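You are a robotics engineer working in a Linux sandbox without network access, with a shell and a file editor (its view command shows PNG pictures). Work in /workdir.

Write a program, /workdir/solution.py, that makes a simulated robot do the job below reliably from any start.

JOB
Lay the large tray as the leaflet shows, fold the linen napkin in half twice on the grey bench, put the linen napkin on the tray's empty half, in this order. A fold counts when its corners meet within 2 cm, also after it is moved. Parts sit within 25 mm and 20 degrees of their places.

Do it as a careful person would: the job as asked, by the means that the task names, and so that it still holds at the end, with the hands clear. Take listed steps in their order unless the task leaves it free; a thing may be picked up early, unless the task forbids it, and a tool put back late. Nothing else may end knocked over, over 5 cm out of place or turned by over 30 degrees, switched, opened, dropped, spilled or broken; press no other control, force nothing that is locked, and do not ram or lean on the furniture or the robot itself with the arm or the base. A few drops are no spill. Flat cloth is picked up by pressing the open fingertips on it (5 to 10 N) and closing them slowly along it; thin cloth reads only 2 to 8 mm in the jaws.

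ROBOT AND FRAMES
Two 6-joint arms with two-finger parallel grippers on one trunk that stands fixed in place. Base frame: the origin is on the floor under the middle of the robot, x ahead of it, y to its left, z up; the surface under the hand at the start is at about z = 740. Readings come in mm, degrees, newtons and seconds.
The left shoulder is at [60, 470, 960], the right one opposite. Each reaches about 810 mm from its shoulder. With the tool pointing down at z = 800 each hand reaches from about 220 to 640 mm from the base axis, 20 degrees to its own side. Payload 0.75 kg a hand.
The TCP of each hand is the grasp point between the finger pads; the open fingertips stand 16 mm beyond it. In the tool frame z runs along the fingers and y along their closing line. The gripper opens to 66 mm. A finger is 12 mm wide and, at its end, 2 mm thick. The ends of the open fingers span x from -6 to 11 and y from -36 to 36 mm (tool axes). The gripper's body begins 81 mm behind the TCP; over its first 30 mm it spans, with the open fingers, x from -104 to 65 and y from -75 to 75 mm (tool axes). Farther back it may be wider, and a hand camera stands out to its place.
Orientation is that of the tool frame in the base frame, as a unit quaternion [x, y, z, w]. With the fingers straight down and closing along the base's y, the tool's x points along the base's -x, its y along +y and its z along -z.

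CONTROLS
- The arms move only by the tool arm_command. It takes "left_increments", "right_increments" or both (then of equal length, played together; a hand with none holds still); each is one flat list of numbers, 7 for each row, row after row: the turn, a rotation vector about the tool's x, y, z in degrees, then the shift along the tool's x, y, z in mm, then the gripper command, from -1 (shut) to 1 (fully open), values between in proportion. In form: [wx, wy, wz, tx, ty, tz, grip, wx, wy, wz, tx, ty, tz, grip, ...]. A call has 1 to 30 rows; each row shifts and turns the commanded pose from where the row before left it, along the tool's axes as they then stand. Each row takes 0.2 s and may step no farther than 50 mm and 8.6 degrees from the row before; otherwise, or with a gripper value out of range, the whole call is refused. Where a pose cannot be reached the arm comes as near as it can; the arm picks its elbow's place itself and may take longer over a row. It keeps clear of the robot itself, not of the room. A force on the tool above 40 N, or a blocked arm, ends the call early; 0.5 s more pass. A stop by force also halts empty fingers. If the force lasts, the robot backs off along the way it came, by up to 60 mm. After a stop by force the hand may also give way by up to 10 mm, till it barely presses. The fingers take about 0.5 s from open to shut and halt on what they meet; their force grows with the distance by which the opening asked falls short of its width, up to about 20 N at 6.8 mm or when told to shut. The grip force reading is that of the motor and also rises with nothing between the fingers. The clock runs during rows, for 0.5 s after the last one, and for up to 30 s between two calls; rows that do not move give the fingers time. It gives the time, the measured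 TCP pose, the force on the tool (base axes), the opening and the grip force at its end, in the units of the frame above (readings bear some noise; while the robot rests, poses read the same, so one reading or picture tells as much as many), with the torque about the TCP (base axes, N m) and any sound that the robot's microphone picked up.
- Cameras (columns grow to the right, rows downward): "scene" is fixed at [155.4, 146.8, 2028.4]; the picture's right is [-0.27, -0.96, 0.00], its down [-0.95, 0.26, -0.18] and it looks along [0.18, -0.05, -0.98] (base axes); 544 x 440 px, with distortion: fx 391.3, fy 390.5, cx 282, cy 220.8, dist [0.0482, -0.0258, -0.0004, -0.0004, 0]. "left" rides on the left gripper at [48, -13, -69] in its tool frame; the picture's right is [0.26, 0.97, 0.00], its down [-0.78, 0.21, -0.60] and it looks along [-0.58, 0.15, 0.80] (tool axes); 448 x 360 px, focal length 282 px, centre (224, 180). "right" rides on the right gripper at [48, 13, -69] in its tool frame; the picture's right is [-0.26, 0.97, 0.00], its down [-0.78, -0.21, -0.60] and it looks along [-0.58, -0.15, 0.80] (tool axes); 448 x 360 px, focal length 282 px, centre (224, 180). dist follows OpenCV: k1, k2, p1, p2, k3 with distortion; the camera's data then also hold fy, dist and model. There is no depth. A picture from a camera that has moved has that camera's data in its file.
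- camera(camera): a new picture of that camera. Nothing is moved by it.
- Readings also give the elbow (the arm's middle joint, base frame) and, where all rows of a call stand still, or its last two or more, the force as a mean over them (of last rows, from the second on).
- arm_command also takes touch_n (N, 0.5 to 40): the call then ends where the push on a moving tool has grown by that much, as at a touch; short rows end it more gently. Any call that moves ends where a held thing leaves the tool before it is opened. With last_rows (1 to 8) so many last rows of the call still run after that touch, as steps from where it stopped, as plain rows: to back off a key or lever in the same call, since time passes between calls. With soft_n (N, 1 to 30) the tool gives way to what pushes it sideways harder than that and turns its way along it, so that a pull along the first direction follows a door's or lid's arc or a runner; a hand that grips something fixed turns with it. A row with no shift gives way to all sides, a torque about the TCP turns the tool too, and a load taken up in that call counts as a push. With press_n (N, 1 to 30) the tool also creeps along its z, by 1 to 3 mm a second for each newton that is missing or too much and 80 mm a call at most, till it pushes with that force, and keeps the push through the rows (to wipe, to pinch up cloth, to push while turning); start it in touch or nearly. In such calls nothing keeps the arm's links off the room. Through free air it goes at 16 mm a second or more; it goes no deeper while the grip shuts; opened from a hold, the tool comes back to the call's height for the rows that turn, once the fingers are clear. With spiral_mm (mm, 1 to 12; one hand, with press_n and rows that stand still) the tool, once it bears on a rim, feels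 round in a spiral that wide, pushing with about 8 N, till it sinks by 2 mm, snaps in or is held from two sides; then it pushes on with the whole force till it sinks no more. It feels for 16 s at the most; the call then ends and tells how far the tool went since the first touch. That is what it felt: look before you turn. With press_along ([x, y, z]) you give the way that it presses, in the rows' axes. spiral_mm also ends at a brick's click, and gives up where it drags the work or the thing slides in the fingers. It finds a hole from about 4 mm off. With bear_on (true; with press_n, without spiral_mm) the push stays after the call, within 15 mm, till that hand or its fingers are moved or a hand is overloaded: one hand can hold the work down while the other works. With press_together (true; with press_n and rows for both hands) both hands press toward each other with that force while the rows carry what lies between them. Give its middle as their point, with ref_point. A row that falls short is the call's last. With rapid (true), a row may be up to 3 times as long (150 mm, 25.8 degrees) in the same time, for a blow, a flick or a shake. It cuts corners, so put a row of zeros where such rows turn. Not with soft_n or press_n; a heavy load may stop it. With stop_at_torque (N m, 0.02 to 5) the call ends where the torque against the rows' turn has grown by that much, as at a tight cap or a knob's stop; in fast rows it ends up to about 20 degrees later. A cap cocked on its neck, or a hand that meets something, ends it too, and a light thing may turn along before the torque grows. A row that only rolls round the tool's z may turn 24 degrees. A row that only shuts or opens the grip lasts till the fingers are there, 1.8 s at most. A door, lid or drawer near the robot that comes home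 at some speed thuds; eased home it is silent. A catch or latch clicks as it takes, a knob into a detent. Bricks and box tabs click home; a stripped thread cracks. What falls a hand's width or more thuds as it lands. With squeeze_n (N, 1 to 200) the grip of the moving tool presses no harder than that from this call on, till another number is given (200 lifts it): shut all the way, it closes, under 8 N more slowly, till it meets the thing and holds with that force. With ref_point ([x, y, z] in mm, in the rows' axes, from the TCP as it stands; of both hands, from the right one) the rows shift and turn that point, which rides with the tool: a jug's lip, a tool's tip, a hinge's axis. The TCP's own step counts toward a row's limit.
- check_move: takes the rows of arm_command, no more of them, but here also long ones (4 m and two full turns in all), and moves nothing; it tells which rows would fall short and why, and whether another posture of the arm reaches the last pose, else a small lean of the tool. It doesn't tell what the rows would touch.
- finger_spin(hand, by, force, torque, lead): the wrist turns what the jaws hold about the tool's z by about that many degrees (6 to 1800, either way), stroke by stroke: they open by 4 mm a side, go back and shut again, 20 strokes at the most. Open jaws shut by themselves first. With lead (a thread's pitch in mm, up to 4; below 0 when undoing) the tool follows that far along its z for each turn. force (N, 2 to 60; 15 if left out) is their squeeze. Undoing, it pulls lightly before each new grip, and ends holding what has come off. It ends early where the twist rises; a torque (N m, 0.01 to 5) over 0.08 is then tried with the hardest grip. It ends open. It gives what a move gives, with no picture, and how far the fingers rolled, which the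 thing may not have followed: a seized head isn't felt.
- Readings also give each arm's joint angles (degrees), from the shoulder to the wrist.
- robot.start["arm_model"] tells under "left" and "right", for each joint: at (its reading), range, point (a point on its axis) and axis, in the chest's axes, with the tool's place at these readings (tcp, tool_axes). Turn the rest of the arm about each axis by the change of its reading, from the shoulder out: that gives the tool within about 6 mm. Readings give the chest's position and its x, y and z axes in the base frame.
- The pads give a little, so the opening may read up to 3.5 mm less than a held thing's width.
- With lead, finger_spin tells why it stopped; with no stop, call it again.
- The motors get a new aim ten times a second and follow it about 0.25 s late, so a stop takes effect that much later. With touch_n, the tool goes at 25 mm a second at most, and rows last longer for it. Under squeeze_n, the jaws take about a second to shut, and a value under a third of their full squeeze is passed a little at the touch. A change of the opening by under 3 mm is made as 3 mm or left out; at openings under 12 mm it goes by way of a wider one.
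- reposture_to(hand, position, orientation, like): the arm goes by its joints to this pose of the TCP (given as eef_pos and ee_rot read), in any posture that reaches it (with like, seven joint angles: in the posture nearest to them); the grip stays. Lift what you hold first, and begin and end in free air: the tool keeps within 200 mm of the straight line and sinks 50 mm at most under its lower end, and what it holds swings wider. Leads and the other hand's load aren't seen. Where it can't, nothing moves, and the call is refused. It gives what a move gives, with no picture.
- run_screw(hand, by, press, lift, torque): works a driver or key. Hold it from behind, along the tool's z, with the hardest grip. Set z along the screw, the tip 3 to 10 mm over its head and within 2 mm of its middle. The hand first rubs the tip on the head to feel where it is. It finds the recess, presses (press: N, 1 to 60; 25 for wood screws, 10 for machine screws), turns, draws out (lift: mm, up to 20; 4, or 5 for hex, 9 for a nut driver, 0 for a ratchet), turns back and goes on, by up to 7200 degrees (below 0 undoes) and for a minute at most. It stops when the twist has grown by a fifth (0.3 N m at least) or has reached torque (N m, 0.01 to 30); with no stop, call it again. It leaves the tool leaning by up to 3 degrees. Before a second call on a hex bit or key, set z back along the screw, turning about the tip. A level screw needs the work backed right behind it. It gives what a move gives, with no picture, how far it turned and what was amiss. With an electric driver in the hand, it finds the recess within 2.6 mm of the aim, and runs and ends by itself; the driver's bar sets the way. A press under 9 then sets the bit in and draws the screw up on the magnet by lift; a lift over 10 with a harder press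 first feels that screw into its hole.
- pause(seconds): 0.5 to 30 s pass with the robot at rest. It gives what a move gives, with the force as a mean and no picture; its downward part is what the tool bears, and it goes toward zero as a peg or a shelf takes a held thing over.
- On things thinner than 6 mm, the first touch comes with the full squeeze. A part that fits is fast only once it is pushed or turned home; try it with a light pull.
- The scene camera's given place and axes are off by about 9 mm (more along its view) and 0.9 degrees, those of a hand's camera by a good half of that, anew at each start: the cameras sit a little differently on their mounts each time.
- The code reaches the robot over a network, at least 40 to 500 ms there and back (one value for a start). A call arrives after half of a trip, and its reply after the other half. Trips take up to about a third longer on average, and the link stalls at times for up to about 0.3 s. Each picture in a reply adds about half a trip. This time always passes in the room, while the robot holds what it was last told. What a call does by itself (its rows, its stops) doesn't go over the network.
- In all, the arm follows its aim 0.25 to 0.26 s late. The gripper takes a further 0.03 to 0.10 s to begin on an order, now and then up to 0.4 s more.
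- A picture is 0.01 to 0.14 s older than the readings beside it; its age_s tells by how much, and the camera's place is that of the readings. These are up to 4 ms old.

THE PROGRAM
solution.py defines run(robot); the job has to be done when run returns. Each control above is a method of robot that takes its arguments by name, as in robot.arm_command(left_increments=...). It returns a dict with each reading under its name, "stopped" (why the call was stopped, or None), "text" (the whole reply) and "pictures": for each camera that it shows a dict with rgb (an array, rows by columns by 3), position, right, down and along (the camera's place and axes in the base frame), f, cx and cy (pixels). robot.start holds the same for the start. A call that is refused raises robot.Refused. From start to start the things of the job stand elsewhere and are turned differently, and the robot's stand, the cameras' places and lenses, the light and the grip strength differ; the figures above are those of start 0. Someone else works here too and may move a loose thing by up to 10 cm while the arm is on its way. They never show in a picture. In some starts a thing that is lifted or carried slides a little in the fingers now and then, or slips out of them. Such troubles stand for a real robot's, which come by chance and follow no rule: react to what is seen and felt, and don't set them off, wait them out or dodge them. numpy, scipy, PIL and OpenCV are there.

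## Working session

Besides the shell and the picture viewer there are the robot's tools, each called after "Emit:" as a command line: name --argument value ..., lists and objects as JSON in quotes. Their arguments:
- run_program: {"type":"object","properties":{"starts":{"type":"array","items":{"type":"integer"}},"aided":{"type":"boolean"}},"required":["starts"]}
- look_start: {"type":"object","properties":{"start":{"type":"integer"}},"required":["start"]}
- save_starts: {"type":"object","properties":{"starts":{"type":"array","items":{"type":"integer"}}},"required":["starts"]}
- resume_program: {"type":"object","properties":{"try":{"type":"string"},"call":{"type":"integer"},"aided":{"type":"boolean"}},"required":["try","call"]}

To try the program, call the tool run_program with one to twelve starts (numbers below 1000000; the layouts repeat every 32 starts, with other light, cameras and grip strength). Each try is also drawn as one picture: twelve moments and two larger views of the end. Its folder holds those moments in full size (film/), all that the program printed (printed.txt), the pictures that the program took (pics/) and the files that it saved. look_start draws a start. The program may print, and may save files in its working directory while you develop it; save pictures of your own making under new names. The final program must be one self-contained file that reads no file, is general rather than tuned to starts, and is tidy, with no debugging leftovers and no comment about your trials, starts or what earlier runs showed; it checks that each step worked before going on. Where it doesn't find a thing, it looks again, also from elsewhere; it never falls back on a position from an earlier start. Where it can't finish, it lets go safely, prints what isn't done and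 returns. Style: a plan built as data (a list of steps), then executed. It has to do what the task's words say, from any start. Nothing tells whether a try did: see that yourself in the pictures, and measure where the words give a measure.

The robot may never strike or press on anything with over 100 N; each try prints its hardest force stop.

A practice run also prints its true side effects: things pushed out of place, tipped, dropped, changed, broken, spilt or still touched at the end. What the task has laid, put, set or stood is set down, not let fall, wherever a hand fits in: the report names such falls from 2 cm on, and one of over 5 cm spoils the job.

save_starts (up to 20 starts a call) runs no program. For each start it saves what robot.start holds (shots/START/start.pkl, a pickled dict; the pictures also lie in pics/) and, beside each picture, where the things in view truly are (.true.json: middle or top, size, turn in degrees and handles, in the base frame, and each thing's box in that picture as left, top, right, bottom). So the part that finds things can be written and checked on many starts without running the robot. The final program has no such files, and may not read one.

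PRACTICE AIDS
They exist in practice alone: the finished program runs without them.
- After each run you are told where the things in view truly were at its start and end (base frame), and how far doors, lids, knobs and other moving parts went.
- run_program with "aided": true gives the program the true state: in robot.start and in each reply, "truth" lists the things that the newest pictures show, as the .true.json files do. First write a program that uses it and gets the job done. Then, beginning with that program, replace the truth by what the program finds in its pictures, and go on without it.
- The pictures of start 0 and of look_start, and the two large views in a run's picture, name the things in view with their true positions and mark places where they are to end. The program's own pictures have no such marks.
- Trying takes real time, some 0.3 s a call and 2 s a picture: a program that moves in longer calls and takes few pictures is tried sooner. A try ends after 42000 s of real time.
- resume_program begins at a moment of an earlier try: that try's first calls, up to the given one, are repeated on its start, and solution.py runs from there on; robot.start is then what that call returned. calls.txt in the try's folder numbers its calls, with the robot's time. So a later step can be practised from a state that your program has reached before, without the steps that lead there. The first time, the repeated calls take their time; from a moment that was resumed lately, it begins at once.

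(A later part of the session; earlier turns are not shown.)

View /workdir/tmp/a.png

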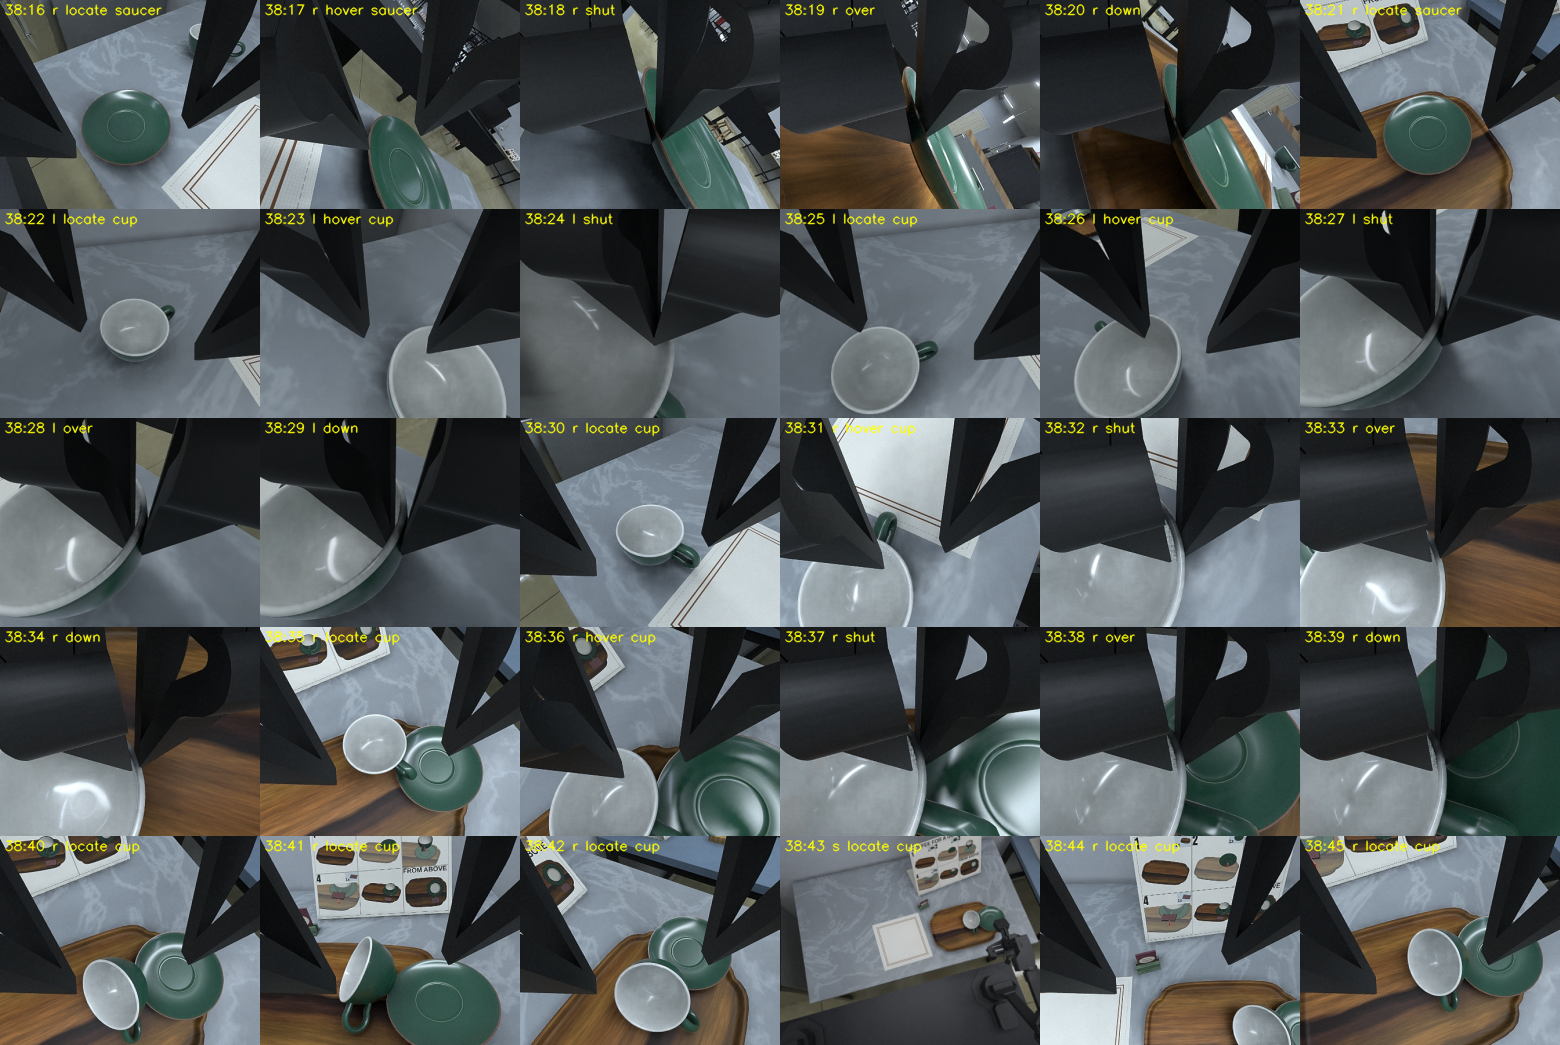

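```bash
cd /workdir && ls && wc -l src/*.py && cat mk.sh exp.py && cat src/a_base.py
```

```text
an1.py
an10.py
an11.py
an12.py
an13.py
an14.py
an15.py
an16.py
an17.py
an18.py
an19.py
an2.py
an3.py
an4.py
an5.py
an6.py
an7.py
an8.py
an9.py
ca.py
cache.py
cal.json
cam.py
cb.py
crop.py
dry.py
dv.py
exp.py
exp16.py
exp22.py
exp23.py
exp24.py
exp26.py
exp27.py
exp28.py
fake.py
fk.py
lay.py
lib0.py
lib1.py
lib2.py
lib2_old.py
mk.sh
nt.sh
pics
pre.py
res.sh
runs
sheet.py
shots
solution.py
src
src_027
src_028
src_029
src_tmp_before_rewrite
start0
sw.py
t1.py
t10.py
t11.py
t12.py
t13.py
t14.py
t15.py
t16.py
t17.py
t18.py
t19.py
t2.py
t20.py
t21.py
t22.py
t23.py
t24.py
t25.py
t3.py
t4.py
t5.py
t6.py
t7.py
t8.py
t9.py
tmp
vw.py
  365 src/a_base.py
  104 src/b_see.py
  221 src/c_things.py
  205 src/d_table.py
  127 src/e_dishes.py
  247 src/f_cloth.py
   67 src/f_zdev.py
   98 src/g_plan.py
 1434 total
#!/bin/bash
# mk.sh [exp.py]  -> solution.py with logging;  mk.sh final -> tidy file
cd /workdir
if [ "$1" = final ]; then cat $(ls src/*.py | grep -v zdev) | grep -v '# dev$' > solution.py
else cat src/*.py ${1:-/dev/null} > solution.py; fi
python3 -c "import ast;ast.parse(open('solution.py').read())"
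def vary(k): VARIANT['grip'] = [(0, 22), (-90, 40), (-90, 60)][k % 3]
import copy

import cv2
import numpy as np
from scipy import ndimage
from scipy.optimize import least_squares
from scipy.spatial.distance import pdist
from scipy.spatial.transform import Rotation

X, Y, Z = np.eye(3)
BENCH_Z = 740.0
NAPKIN_SIDE = 280.0
TIP = 16.0
FRICTION = np.array([0.15, 0.9, 0.42, 0.15, 0.2, 0.12])
STIFFNESS = np.array([2.5, 3.4, 4.8, 2.0, 3.0, 2.0])
ENOUGH = 9.0


class Trouble(Exception):
    """A step cannot go on as planned."""


def vec(*values):
    return np.array(values, float)


def unit(v):
    return v / np.linalg.norm(v, axis=-1, keepdims=True)


def spin(axis, degrees):
    """Rotation matrices about a unit axis; both may be arrays."""
    cross = np.cross(np.eye(3), axis[..., None, :])
    angle = np.radians(degrees)[..., None, None]
    return np.eye(3) + np.sin(angle) * cross + (1 - np.cos(angle)) * (cross @ cross)


def turn(rotation_vector):
    return Rotation.from_rotvec(np.radians(rotation_vector)).as_matrix()


def turn_of(matrix):
    return np.degrees(Rotation.from_matrix(matrix).as_rotvec())


def heading(v):
    return np.degrees(np.arctan2(v[..., 1], v[..., 0]))


def polar(degrees):
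    a = np.radians(degrees)
    return np.stack([np.cos(a), np.sin(a), np.zeros_like(a)], -1)


def wrap(degrees, period=360.0):
    return (degrees + period / 2) % period - period / 2


def at_height(point, z):
    return point * (X + Y) + Z * z


def gap(a, b):
    """Distance as seen from above."""
    return np.linalg.norm((a - b)[..., :2], axis=-1)


def tool(yaw, pitch=0.0, roll=0.0):
    """Fingers down, swung by pitch toward the heading yaw, then rolled about themselves."""
    return spin(Z, yaw) @ spin(Y, 180 - pitch) @ spin(Z, roll)


def combos(*ranges):
    """Every combination of the values, as one flat array for each range."""
    return [v.ravel() for v in np.meshgrid(*[np.array(r, float) for r in ranges], indexing="ij")]


def row_count(start, end, step, swing):
    shift, angle = np.linalg.norm(end[0] - start[0]), np.linalg.norm(turn_of(start[1].T @ end[1]))
    return int(np.ceil(max(shift / step, angle / swing, 1)))


def between(start, end, count):
    """Evenly spaced poses after the start, up to the end."""
    whole = turn_of(start[1].T @ end[1])
    return [(start[0] + (end[0] - start[0]) * t, start[1] @ turn(whole * t)) for t in np.arange(1, count + 1) / count]


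class View:
    """A picture together with its camera's lens and place."""

    def __init__(self, picture):
        self.rgb = np.asarray(picture["rgb"], np.float32)
        self.origin = np.array(picture["position"], float)
        u, _, vt = np.linalg.svd(np.column_stack([picture["right"], picture["down"], picture["along"]]))
        self.axes = u @ vt
        self.lens = np.array([[picture["f"], 0, picture["cx"] - 0.5],
                              [0, picture.get("fy", picture["f"]), picture["cy"] - 0.5], [0, 0, 1.0]])
        self.distortion = np.array(picture.get("dist", np.zeros(5)), float)
        self.colours = colours(self.rgb)

    def placed(self, origin, axes):
        view = copy.copy(self)
        view.origin, view.axes = origin, axes
        return view

    def shifted(self, change):
        return self.placed(self.origin + change[:3], turn(change[3:6]) @ self.axes)

    def project(self, points):
        q = (points - self.origin) @ self.axes
        depth = np.maximum(q[..., 2], 1.0)
        x, y = q[..., 0] / depth, q[..., 1] / depth
        k1, k2, p1, p2, k3 = self.distortion
        r = np.minimum(x * x + y * y, 1.5)
        scale = 1 + r * (k1 + r * (k2 + r * k3))
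        u = x * scale + 2 * p1 * x * y + p2 * (r + 2 * x * x)
        v = y * scale + 2 * p2 * x * y + p1 * (r + 2 * y * y)
        return np.stack([u, v], -1) * self.lens.diagonal()[:2] + self.lens[:2, 2]

    def rays(self, pixels):
        pixels = np.asarray(pixels, float)
        flat = cv2.undistortPoints(pixels.reshape(-1, 1, 2), self.lens, self.distortion).reshape(pixels.shape)
        return np.concatenate([flat, np.ones(pixels.shape[:-1] + (1,))], -1) @ self.axes.T

    def onto(self, pixels, z):
        rays = self.rays(pixels)
        return self.origin + rays * ((z - self.origin[2]) / rays[..., 2:])


def sample(image, pixels):
    """The image's values at the pixels; NaN outside of it."""
    flat = np.clip(pixels, -9999, 9999).astype(np.float32).reshape(-1, 1, 2)
    values = [cv2.remap(image.astype(np.float32), part, None, cv2.INTER_LINEAR, borderValue=(np.nan,) * 3)
              for part in np.array_split(flat, len(flat) // 30000 + 1)]
    return np.concatenate(values).reshape(pixels.shape[:-1] + image.shape[2:])


class Block:
    """An upright box with rounded corners that the hands keep away from."""

    def __init__(self, centre, yaw, size, top, radius=0.0, hollow=False):
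        self.centre, self.axes, self.top, self.radius = centre, spin(Z, yaw), top, radius
        self.half, self.hollow = np.array(size) / 2 - radius, hollow

    def beside(self, points):
        """Distance as seen from above; below 0 inside."""
        dx, dy = points[..., 0] - self.centre[0], points[..., 1] - self.centre[1]
        u, v = (np.abs(dx * self.axes[0, k] + dy * self.axes[1, k]) - self.half[k] for k in (0, 1))
        return np.sqrt(np.maximum(u, 0) ** 2 + np.maximum(v, 0) ** 2) + np.minimum(np.maximum(u, v), 0) - self.radius

    def distance(self, points):
        return np.maximum(self.beside(points), points[..., 2] - self.top)


PLATFORM = Block(vec(-115, 0, 0), 0, (600, 1300), 842)


def hull(position, axes, opening=66.0):
    """Points on the outside of a hand: both fingers first, then the body, the camera and the wrist."""
    fingers = [(x * (1 + back / 50), side * (opening / 2 + 3 + min(back / 2, 40)), TIP - back)
               for back in (0, 20, 45, 70) for x in (-6, 11) for side in (-1, 1)]
    rail = [(x, y, z) for x in (-30, 30) for y in (-75, -40, 0, 40, 75) for z in (-81, -115)]
    cameras = [(x, y, z) for x, front in ((65, -62), (-65, -81), (-104, -81)) for y in (-30, 0, 30) for z in (front, -140)]
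    wrist = [(x, y, -200) for x in (-45, 45) for y in (-45, 45)]
    return position[..., None, :] + np.array(fingers + rail + cameras + wrist) @ np.swapaxes(axes, -1, -2)


def clearance(position, axes, blocks, opening=66.0):
    """How near a hand at these poses comes to the blocks; the fingers may reach the bench and into hollow blocks."""
    points = hull(position, axes, opening)
    middle, lowest = points.mean(-2), points[..., 2].min(-1)
    gaps = np.array(points[..., 16:, 2].min(-1) - BENCH_Z)
    for block in (PLATFORM, *blocks):
        near = (block.beside(middle) < 200) & (lowest < block.top + 40)
        gaps[near] = np.minimum(gaps[near], block.distance(points[near][:, 16 * block.hollow:]).min(-1))
    return gaps


def ease(arm, position, axes, blocks, opening=66.0):
    """How comfortably poses are reached, in degrees of slack or halves of millimetres of spare room."""
    return np.minimum(arm.slack(position, axes), clearance(position, axes, blocks, opening) / 2)


class Arm:
    """One arm: its kinematics, its calibration, what it was told and what it reads."""

    def __init__(self, name, start):
        self.name = name
        self.side = 1.0 if name == "left" else -1.0
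        model = start["arm_model"][name]
        points = np.array(model["point"])
        self.shoulder = points[1] + start["chest position"]
        upper = points[3] - points[1]
        self.upper = np.linalg.norm(upper)
        self.forearm = np.linalg.norm(points[5] - points[3])
        self.hand = np.linalg.norm(model["tcp"] - points[5])
        self.bend = np.degrees(np.arctan2(upper @ np.cross(model["axis"][1], Z), upper[2])) - model["at"][1]
        self.limits = np.delete(model["range"], 2, axis=0)
        self.errors, self.lean, self.push = np.zeros(12), np.zeros(6), 0.0
        self.read(start)
        self.aim, self.grip = self.reading, 1.0
        camera = View(start["pictures"][name])
        self.mount = self.reading[1].T @ (camera.origin - self.reading[0]), self.reading[1].T @ camera.axes

    def read(self, reply):
        name = self.name
        self.reading = np.array(reply[name + "_eef_pos"], float), Rotation.from_quat(reply[name + "_ee_rot"]).as_matrix()
        self.angles = np.delete(reply[name + "_joint angles"], 2)
        self.width, self.grip_force = reply[name + "_width"], reply[name + "_finger_force"]
        self.force = np.array(reply.get(name + "_mean force", reply[name + "_contact_force"]))

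    def pose_at(self, q):
        """The tool's position and axes at these joint angles."""
        q = np.moveaxis(q, -1, 0)
        swing = spin(Z, -self.side * q[0])
        upper, forearm = swing @ spin(Y, q[1] + self.bend), swing @ spin(Y, q[1] + q[2])
        axes = forearm @ spin(Z, -self.side * q[3]) @ spin(Y, q[4]) @ spin(Z, -self.side * q[5])
        return self.shoulder + upper[..., 2] * self.upper + forearm[..., 2] * self.forearm + axes[..., 2] * self.hand, axes

    def joints(self, position, axes):
        """Joint angles for tool poses; too far away, those of the arm stretched out toward them."""
        wrist = position - self.hand * axes[..., 2] - self.shoulder
        span, swing = np.linalg.norm(wrist, axis=-1), heading(wrist)
        lean = np.degrees(np.arccos(wrist[..., 2] / span))

        def corner(near, far):
            return np.degrees(np.arccos(np.clip((near ** 2 + span ** 2 - far ** 2) / (2 * near * span), -1, 1)))
        up, fore = lean - corner(self.upper, self.forearm), lean + corner(self.forearm, self.upper)
        m = np.swapaxes(spin(Z, swing) @ spin(Y, fore), -1, -2) @ axes
        pitch = np.degrees(np.arccos(np.clip(m[..., 2, 2], -1, 1)))
        roll = heading(m[..., 2, :] * vec(-1, 1, 0))
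        return np.stack([-self.side * swing, up - self.bend, fore - up + self.bend,
                         -self.side * heading(m[..., 2]), pitch, -self.side * roll], -1)

    def slack(self, position, axes):
        """Degrees left to the nearest joint limit or singular posture at these poses; below 0 out of reach."""
        q = self.joints(position, axes) - self.errors[:6]
        singular = np.stack([(q[..., 2] - self.bend - 12) / 2, q[..., 4] - 8, 120 - abs(q[..., 3])], -1)
        return np.concatenate([q - self.limits[:, 0], self.limits[:, 1] - q, singular], -1).min(-1)

    def corrected(self, pose, q, offsets):
        """The pose to which the joint offsets move a pose that is read at the angles q."""
        p0, axes0 = self.pose_at(q)
        p1, axes1 = self.pose_at(q + offsets)
        return pose[0] + p1 - p0, axes1 @ axes0.T @ pose[1]

    @property
    def pose(self):
        """Where the tool really is."""
        return self.corrected(self.reading, self.angles, self.errors[:6])

    def aim_for(self, q):
        """The aim that brings the joints to rest at the readings q, against their friction, pushing down as set."""
        levers = (self.pose_at(q)[0] - self.pose_at(q + np.eye(6))[0])[:, 2] / np.radians(1000)
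        return self.pose_at(q + self.lean * FRICTION + self.push * levers / STIFFNESS)

    def aims_along(self, poses):
        """The present aim, then those that take the tool through the poses."""
        aims, before = [self.aim], self.joints(*self.reading)
        for pose in poses:
            q = self.joints(*pose) - self.errors[:6]
            self.lean = np.clip(self.lean + wrap(q - before) / 0.15, -1, 1)
            aims.append(self.aim_for(q))
            before = q
        return aims

    def settle(self):
        """Reckons the present aim from where the arm has come to rest."""
        self.aim = self.aim_for(self.joints(*self.reading))

    def mounted(self, view, errors):
        """The view of the hand's camera in the tool frame."""
        return view.placed(self.mount[0] + errors[6:9], turn(errors[9:12]) @ self.mount[1])

    def calibrated(self, view, q, errors):
        """The view of the hand's camera, put where it really was."""
        axes = view.axes @ self.mount[1].T
        position, axes = self.corrected((view.origin - axes @ self.mount[0], axes), q, errors[:6])
        view = self.mounted(view, errors)
        return view.placed(position + axes @ view.origin, axes @ view.axes)


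class Rig:
    """Both arms and the cameras, driven in calibrated base coordinates."""

    def __init__(self, robot):
        self.robot = robot
        self.left, self.right = Arm("left", robot.start), Arm("right", robot.start)
        self.arms = self.left, self.right
        self.scene_error = np.zeros(6)
        self.reply = robot.start  # dev

    def other(self, arm):
        return self.left if arm is self.right else self.right

    def send(self, rows, **options):
        """Plays rows of (position, axes, grip) as the arms' aims; returns why it stopped, if it did."""
        for first in range(0, len(next(iter(rows.values()))), 30):
            increments = {}
            for arm, poses in rows.items():
                numbers = []
                for position, axes, grip in poses[first:first + 30]:
                    numbers += [*turn_of(arm.aim[1].T @ axes), *(arm.aim[1].T @ (position - arm.aim[0])), grip]
                    arm.aim, arm.grip = (position, axes), grip
                increments[arm.name + "_increments"] = [round(float(n), 5) for n in numbers]
            reply = self.robot.arm_command(**increments, **options)
            self.reply = reply  # dev
            for arm in self.arms:
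                arm.read(reply)
            if reply["stopped"]:
                for arm in rows:
                    arm.aim = arm.reading
                return reply["stopped"]
        return None

    def follow(self, paths, step=30.0, swing=6.0, rest=1, touching=False, **options):
        """Moves the arms together through their lists of (position, axes), at most step mm and swing degrees a row."""
        poses = {arm: [arm.pose] for arm in paths}
        for k in range(len(next(iter(paths.values())))):
            legs = {arm: (poses[arm][-1], path[k]) for arm, path in paths.items()}
            count = max(row_count(*leg, step, swing) for leg in legs.values())
            for arm, leg in legs.items():
                poses[arm] += between(*leg, count)
        aims = {arm: arm.aims_along(poses[arm][1:]) for arm in paths}
        rows = {arm: [] for arm in paths}
        for k in range(1, len(next(iter(aims.values())))):
            count = max(row_count(aims[arm][k - 1], aims[arm][k], 48, 8.3) for arm in paths)
            for arm in paths:
                rows[arm] += [(*pose, arm.grip) for pose in between(aims[arm][k - 1], aims[arm][k], count)]
        stopped = self.send({arm: rows[arm] + rows[arm][-1:] * rest for arm in paths}, **options)
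        if rest and not touching:
            for arm in paths:
                arm.settle()
        return stopped

    def move(self, arm, position, axes=None, **options):
        return self.follow({arm: [(position, arm.pose[1] if axes is None else axes)]}, **options)

    def travel(self, goals, blocks=(), rest=1):
        """Swings the hands through free air to these poses, arching over what is in the way."""
        t = np.linspace(0, 1, 13)[1:, None]
        arches = np.sqrt(4 * t * (1 - t)) * vec(0, -1, 0, 0, 0, 0) * vec(0, 6, 12, 20, 30)[:, None, None]
        paths = {}
        for arm, goal in goals.items():
            start, end = arm.joints(*arm.pose), arm.joints(*goal)
            positions, axes = arm.pose_at(start + (end - start) * t + arches)
            room = np.minimum(clearance(positions, axes, blocks), positions[..., 2] - BENCH_Z - TIP)[:, :-1].min(1)
            best = np.argmax(np.minimum(room, 35) - np.arange(len(room)))
            paths[arm] = list(zip(positions[best], axes[best]))
        return self.follow(paths, step=45.0, swing=8.0, rest=rest)

    def jaws(self, arms, *widths, rest=2, **options):
        """Takes the fingers through these openings in mm, one a row."""
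        grips = [np.clip(width / 33.0 - 1, -1, 1) for width in (*widths, *widths[-1:] * rest)]
        return self.send({arm: [(*arm.aim, grip) for grip in grips] for arm in arms}, **options)

    def picture(self, name):
        return View(self.robot.camera(camera=name)["pictures"][name])

    def look(self, arm=None):
        """A new calibrated view from a hand's camera, or from the scene camera."""
        if arm is None:
            return self.picture("scene").shifted(self.scene_error)
        return arm.calibrated(self.picture(arm.name), arm.angles, arm.errors)
```

```bash
cd /workdir && cat src/b_see.py src/c_things.py
```

```text
def ramp(values, low, high):
    return np.clip((values - low) / (high - low), 0, 1)


def colours(rgb):
    """How green, maroon, wooden, light and like a bright line each pixel is; NaN where the dark robot hides the view."""
    level = np.log(cv2.GaussianBlur(rgb, (0, 0), 0.6) + 4)
    light, tint = level.mean(2), level[..., ::2] - level[..., 1:2]
    plain = (np.linalg.norm(tint, axis=2) < 0.2) & (light > 4.4)
    plain |= not plain.any()
    red, blue = np.moveaxis(tint - np.median(tint[plain], axis=0), 2, 0)
    hidden = ndimage.binary_opening((light < 4.0) & (np.hypot(red, blue) < 0.16), iterations=2)
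    disc = cv2.getStructuringElement(cv2.MORPH_ELLIPSE, (11, 11))
    unstriped, lines = cv2.morphologyEx(light, cv2.MORPH_CLOSE, disc), cv2.morphologyEx(light, cv2.MORPH_TOPHAT, disc)
    maps = {"green": ramp(-red - 0.4 * blue, 0.1, 0.3), "maroon": ramp(red, 0.15, 0.35) * ramp(blue, -0.15, 0),
            "wood": ramp(red - 0.5 * blue, 0.15, 0.35), "light": light * 4, "line": ramp(lines, 0.02, 0.1),
            "cloth": np.maximum(unstriped, np.percentile(light[plain], 15)) * 4}
    hidden = ndimage.binary_dilation(hidden, iterations=2)
    return {name: np.where(hidden, np.nan, values) for name, values in maps.items()}


def grid(centre, reach, cell, z):
    xs, ys = (np.arange(-(r // cell), r // cell + 1) * cell + c for c, r in zip(centre[:2], np.broadcast_to(reach, 2)))
    return np.stack([*np.meshgrid(xs, ys, indexing="ij"), np.full((len(xs), len(ys)), z)], -1).reshape(-1, 3)


def rectangle(length, width, z=0.0):
    return vec((1, 1, 1), (-1, 1, 1), (-1, -1, 1), (1, -1, 1)) * vec(length / 2, width / 2, z)


def sides(corners, count, face=Z):
    """Points on the sides of a polygon that runs counter-clockwise round its face, and the ways out of it there."""
    ends = np.roll(corners, -1, axis=0)
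    t = (np.arange(count)[:, None] + 0.5) / count
    points = corners[:, None] * (1 - t) + ends[:, None] * t
    return points.reshape(-1, 3), np.repeat(np.cross(unit(ends - corners), face), count, axis=0)


def circle(radius, z):
    out = polar(np.arange(0, 360, 10.0))
    return out * radius + Z * z, out


def contrast(view, colour, insides, outsides):
    """By how much, from -1 to 1, the colour is stronger at the first points than at the second."""
    inside, outside = (sample(view.colours[colour], view.project(points)) for points in (insides, outsides))
    return np.nan_to_num(np.clip(inside - outside, -1, 1))


def fit(view, edges, places, yaws, step, slop):
    """Score, place and heading with which edges, given as (points, ways out, colour, weight), match the view best."""
    def score(places, yaw, depth):
        total = 0
        for points, outs, colour, weight in edges:
            shifts = (0, -depth - 6) if colour == "line" else (-depth, depth)
            ends = (places[:, None] + (points + outs * shift) @ spin(Z, yaw).T for shift in shifts)
            total += weight * contrast(view, colour, *ends).mean(1)
        return total / sum(abs(edge[3]) for edge in edges)

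    def best(places, yaws, depth):
        scores = np.array([score(places, yaw, depth) for yaw in yaws])
        yaw, place = np.unravel_index(scores.argmax(), scores.shape)
        return scores.max(), places[place], yaws[yaw]

    places = places[np.isfinite(sample(view.rgb, view.project(places))[:, 0])]
    if not len(places):
        return 0.0, None, None
    _, place, yaw = best(places, yaws, step)
    pixel, turns = np.linalg.norm(place - view.origin) / view.lens[0, 0], np.ptp(yaws[:2]) * vec(0, -1, 1, -2, 2)
    for scale in 0.5 ** np.arange(1, 5):
        _, place, yaw = best(grid(place, 2.1 * step * scale, step * scale, place[2]),
                             np.unique(yaw + turns * scale), max(step * scale, 0.8 * pixel, slop / 2))
    return score(place[None], yaw, max(slop, 1.5 * pixel))[0], place, yaw


class Trace:
    """Where, within reach pixels of an outline, the brightness falls most steeply from its left to its right."""

    def __init__(self, view, brightness, points, tangents, reach):
        pixels = view.project(points)
        ahead = unit(view.project(points + tangents) - pixels + 1e-9)
        self.normals = np.stack([-ahead[:, 1], ahead[:, 0]], 1)
        offsets = np.arange(-reach - 1, reach + 1.01, 0.25)
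        profile = sample(brightness, pixels[:, None] + offsets[:, None] * self.normals[:, None])
        fall = np.nan_to_num((profile[:, :-8] - profile[:, 8:]) / np.nan_to_num(profile).max(1, keepdims=True).clip(1))
        peak = fall.argmax(1)
        self.pixels = pixels + offsets[4:-4][peak, None] * self.normals
        self.good = (fall.max(1) > 0.065) & (peak > 0) & (peak < fall.shape[1] - 1)

    def misfit(self, view, points):
        return ((view.project(points) - self.pixels) * self.normals).sum(1)[self.good]


def register(view, brightness, points, tangents, reach, play=(20, 20, 20, 2, 2, 2)):
    """The view, shifted and turned by about play till an outline up to reach mm off lies on its edges, and their trace."""
    change, reach = np.zeros(6), reach * view.lens[0, 0] / np.linalg.norm(points.mean(0) - view.origin)
    for pixels in (max(4, reach), max(4, reach / 2), max(3, reach / 4), 2):
        trace = Trace(view.shifted(change), brightness, points, tangents, pixels)
        change = least_squares(lambda x: np.r_[trace.misfit(view.shifted(x), points), x / play],
                               change, loss="soft_l1", f_scale=0.4).x
    trace.good[trace.good] = np.abs(trace.misfit(view.shifted(change), points)) < 1.2
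    return view.shifted(change), trace


def in_frame(poses, centre, yaw):
    """Takes poses from the own frame of a thing at this place into the base frame."""
    frame = spin(Z, yaw)
    return centre + (frame @ poses[0][..., None])[..., 0], frame @ poses[1]


def stages(*poses):
    """Joins the hover, near, hold and lifted poses of some holds, which are given by their fingertips."""
    tips, axes = (np.stack(np.broadcast_arrays(*part), 1) for part in zip(*poses))
    return tips - axes[..., 2] * TIP, axes


class Thing:
    """Something on the bench: the middle of its foot and its heading, once it has been seen."""

    centre, yaw, rounding, hollow, symmetry, least = None, 0.0, 0.0, False, 180, 0.4
    distance, pitches, slop, dock, touch = 280, (0, -15, 15), 2.5, 0, 24

    def find(self, view, around, reach):
        """Score, foot and heading of what looks most like the thing within reach of a point."""
        return fit(view, self.edges(), grid(around, reach, self.step, around[2]), np.array(self.yaws, float), self.step, self.slop)

    def see(self, view, around, reach, level):
        """Takes the thing's place from a view, if it shows clearly there; level gives the height that it stands on."""
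        score, centre, yaw = self.find(view, at_height(around, level(around)), reach)
        note("see", self.name, score, centre, yaw)  # dev
        if score < self.least:
            return False
        if level(centre) != centre[2]:
            _, centre, yaw = self.find(view, at_height(centre, level(centre)), 2 * self.step)
        self.centre = centre
        if len(self.yaws) > 1:
            self.yaw += wrap(yaw - self.yaw, self.symmetry)
        return True

    def blocks(self):
        return [Block(self.centre, self.yaw, self.size, self.centre[2] + self.height, self.rounding, self.hollow)]


class Leaflet(Thing):
    name, size, height, step, yaws, least = "leaflet", (195, 420), 265, 16, range(-24, 25, 4), 0.36
    distance, pitches, slop = 520, (25, 10, 35), 14

    def edges(self):
        """A white sheet that leans back and shows six pictures of the tray."""
        face, foot = spin(Y, -63.0), -X * self.size[0] / 2

        def patch(up, left, height, width, count):
            return sides(foot + (rectangle(height, width) + vec(up, left, 0)) @ face.T, count, face[:, 2])
        pictures = [patch(up, left, 56, 112, 2) for up in (62, 185) for left in (-135, 0, 135)]
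        return [(*patch(148, 0, 297, 420, 8), "light", 1), (*map(np.concatenate, zip(*pictures)), "wood", 3)]

    def blocks(self):
        return [Block(self.centre + polar(self.yaw) * 17 * k, self.yaw, (195 - 34 * k, 420), BENCH_Z + 67 * (k + 1)) for k in range(4)]


class Tray(Thing):
    name, size, height, rounding, hollow, floor = "tray", (266, 381), 16, 70, True, 8
    step, yaws, distance = 14, range(-90, 90, 6), 400

    def edges(self):
        quarter = vec((132, 35, 15), (128, 110, 15), (120, 137, 15), (95, 158, 15), (80, 178, 15), (55, 188, 15))
        half = np.r_[quarter, quarter[::-1] * vec(-1, 1, 1)]
        return [(*sides(np.r_[half, half * vec(-1, -1, 1)], 2), "wood", 1)]

    def spot(self, right, back):
        """A point on the tray's floor, given from its middle."""
        return self.centre + spin(Z, self.yaw) @ vec(back, -right, self.floor)


class Saucer(Thing):
    name, size, height, rounding, well = "saucer", (153, 153), 21, 76, 7
    step, yaws, symmetry, least, distance = 10, [0], 30, 0.35, 300
    opening, parting, squeeze, widths, tolerance, girth = 30, 24, 200, (1, 16), 11, 76

    def edges(self):
        return [(*circle(74, 20), "green", 1)]

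    def holds(self, laid=False):
        """One finger slides in under the rim; once lifted, the hand swings down so that the saucer hangs level."""
        around, roll, pitch = combos(range(0, 360, 15), (-90, 90), (50, 42))
        out, axes = polar(around), tool(around + 180, pitch, roll)
        tips = out * 64 + Z * 5.2 + tool(around + 180, pitch + 90)[..., 2] * self.opening / 2
        return stages((tips + out * 50 + Z * 55, axes), (tips + out * 17 + Z * (11 if laid else 3), axes), (tips, axes),
                      (tips + Z * 42, tool(around + 180, 64, roll))), (pitch - 50) / 4


class Cup(Thing):
    name, size, height, rounding = "cup", (104, 104), 63, 52
    step, yaws, symmetry, least, pitches = 6, [0], 360, 0.38, (-12, 18, 0)
    opening, parting, squeeze, widths, tolerance, girth, touch = 36, 24, 200, (1, 12), 9, 56, 8

    def edges(self):
        return [(*circle(50, 62.5), "line", 4), (*circle(52, 61), "light", 1), (*circle(52, 61), "green", -1)]

    def see(self, view, *where):
        """The cup counts as seen only with its handle, whose heading is the cup's."""
        if not super().see(view, *where):
            return False
        yaws, bow = np.arange(0, 360.0, 2), np.radians(np.arange(-90, 91, 15))
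        ring = np.c_[68 + 13 * np.cos(bow), 0 * bow, 37 + 14 * np.sin(bow)]
        points = [self.centre + ring @ np.swapaxes(spin(Z, yaws + aside), 1, 2) for aside in (0, -16, 16)]
        scores = sum(contrast(view, "green", points[0], beside).mean(1) for beside in points[1:]) / 2
        scores = ndimage.gaussian_filter1d(scores, 1.5, mode="wrap")
        note("handle", scores.max(), wrap(yaws[scores.argmax()]))  # dev
        if scores.max() > 0.28:
            self.yaw = wrap(yaws[scores.argmax()])
        return scores.max() > 0.28

    def blocks(self):
        return [*super().blocks(), Block(self.centre + polar(self.yaw) * 65, self.yaw, (40, 14), self.centre[2] + 56, 7)]

    def holds(self, laid=False):
        """The wall is pinched just under the rim, away from the handle."""
        around, roll, skew = combos(range(45, 316, 15), (-90, 90), (-36, -18, 0, 18, 36))
        axes = tool(around + 180, 13, roll) @ spin(Y, skew)
        fingers = axes[..., 2]
        tips = polar(around) * 47.5 + Z * 55 + fingers * TIP
        return stages((tips - fingers * 75, axes), (tips - fingers * 32, axes), (tips, axes), (tips + Z * 46, axes)), -np.abs(skew) / 18


class Holder(Thing):
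    name, size, height = "sugar holder", (40, 64), 24


class Sachet(Thing):
    """Its heading runs through its face while it stands in the holder, and along its length once it lies."""

    name, standing = "sugar sachet", True
    step, yaws, least, distance, pitches = 6, range(-90, 90, 12), 0.45, 260, (5, 20, -10)
    opening, parting, squeeze, widths, tolerance, girth, dock = 66, 58, 5, (42, 54), 13, 44, 35

    def __init__(self, holder):
        self.holder = holder

    size = property(lambda self: (6, 50) if self.standing else (72, 50))
    height = property(lambda self: 77 if self.standing else 5)
    hollow = property(lambda self: not self.standing)

    def edges(self):
        if not self.standing:
            return [(*sides(rectangle(*self.size, 3), 8), "maroon", 1)]
        points, outs = sides(vec((0, -25, 24), (0, 25, 24), (0, 25, 77), (0, -25, 77)), 8, X)
        return [(points[12:28], outs[12:28], "maroon", 2), (*sides(rectangle(*self.holder.size, 8), 5), "green", 1)]

    def see(self, view, around, reach, level):
        """It is looked for as it was last known, standing or lying, and then the other way."""
        for _ in range(2):
            if super().see(view, around, reach, level):
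                if self.standing:
                    self.holder.centre, self.holder.yaw = self.centre, self.yaw
                return True
            self.standing = not self.standing
        return False

    def holds(self, laid=False):
        """It is held by its side edges near one end, so that it can swing flat between the fingertips."""
        end, roll, pitch, skew, lean = combos((0, 180), (0, 180), range(5, 56, 10), (0, -10, 10, -20, 20), (25, 35))
        if self.standing and not laid:
            axes = spin(X, skew) @ tool(end, pitch, roll)
            tips, lift = Z * (63 - np.abs(skew[:, None]) * 0.4) + axes[..., 2] * 6, 42
        else:
            axes = tool(end, -lean, roll)
            tips, lift = polar(end) * 20 + Z * 4.5, 50
        fingers = axes[..., 2]
        liking = -np.abs(pitch + lean - 70) / 20 - np.abs(skew) / 5
        return stages((tips - fingers * 75, axes), (tips - fingers * 30, axes), (tips, axes), (tips + Z * lift, axes)), liking


class Napkin(Thing):
    """Its own y points to an open edge; once it is folded twice, its own x points to the second crease."""

    name, height, folds = "napkin", 8, 0
    step, least, slop, distance, pitches = 12, 0.5, 7, 400, (-15, 0, -15)

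    size = property(lambda self: ((NAPKIN_SIDE, NAPKIN_SIDE), (NAPKIN_SIDE, 122), (124, 124))[self.folds])
    symmetry = property(lambda self: 180 if self.folds == 1 else 90)
    yaws = property(lambda self: range(0, self.symmetry, 5))

    def edges(self):
        return [(*sides(rectangle(*self.size, 1), 12), "cloth", 1)]

    def outline(self, centre, yaw):
        """The corners of the napkin's ideal shape at a place."""
        return centre + rectangle(*self.size, 0.5 + self.folds) @ spin(Z, yaw).T

    @staticmethod
    def brightness(view):
        return np.exp(view.colours["cloth"] / 4)

    def see(self, view, *where):
        """Also finds the corners of the four-sided shape that it really has, and its rim where that lies flat."""
        if not super().see(view, *where):
            return False
        corners = ideal = self.outline(self.centre, self.yaw)
        for reach in (14, 7, 4):
            points, outs = sides(corners, 20)
            trace = Trace(view, self.brightness(view), points, np.cross(Z, outs), reach * view.lens[0, 0] / self.distance)
            rim = view.onto(trace.pixels, ideal[0, 2])

            def moved(x):
                return ideal + np.c_[x.reshape(4, 2), np.zeros(4)]

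            def misfit(x):
                points, outs = sides(moved(x), 20)
                return np.r_[((points - rim) * outs).sum(1)[trace.good], x / 30, (pdist(moved(x)) - pdist(ideal)) / 12]
            corners = moved(least_squares(misfit, (corners - ideal)[:, :2].ravel(), loss="soft_l1").x)
        to_creases = ((corners[3] - rim) @ polar(self.yaw + vec(-90, 0)).T)[:, :self.folds]
        flat = trace.good & (to_creases > 42).all(1)
        self.corners, self.rim, self.tangents = corners, rim[flat], np.cross(Z, outs)[flat]
        note("corners", corners[:, :2].round(1).tolist(), trace.good.reshape(4, -1).sum(1))  # dev
        return trace.good.reshape(4, -1).sum(1).min() > 4 and flat.sum() > 9

    def as_seen(self, view, point):
        """Where a hand that has this view finds a point of the napkin; None if the napkin no longer lies there."""
        shifted, trace = register(view, self.brightness(view), self.rim, self.tangents, 10, (20, 20, 3, 0.05, 0.05, 0.5))
        seen = at_height(view.origin + view.axes @ shifted.axes.T @ (point - shifted.origin), point[2])
        note("as seen", seen - point, int(trace.good.sum()), len(self.rim))  # dev
        return seen if trace.good.sum() > 9 and gap(seen, point) < 7 else None
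```

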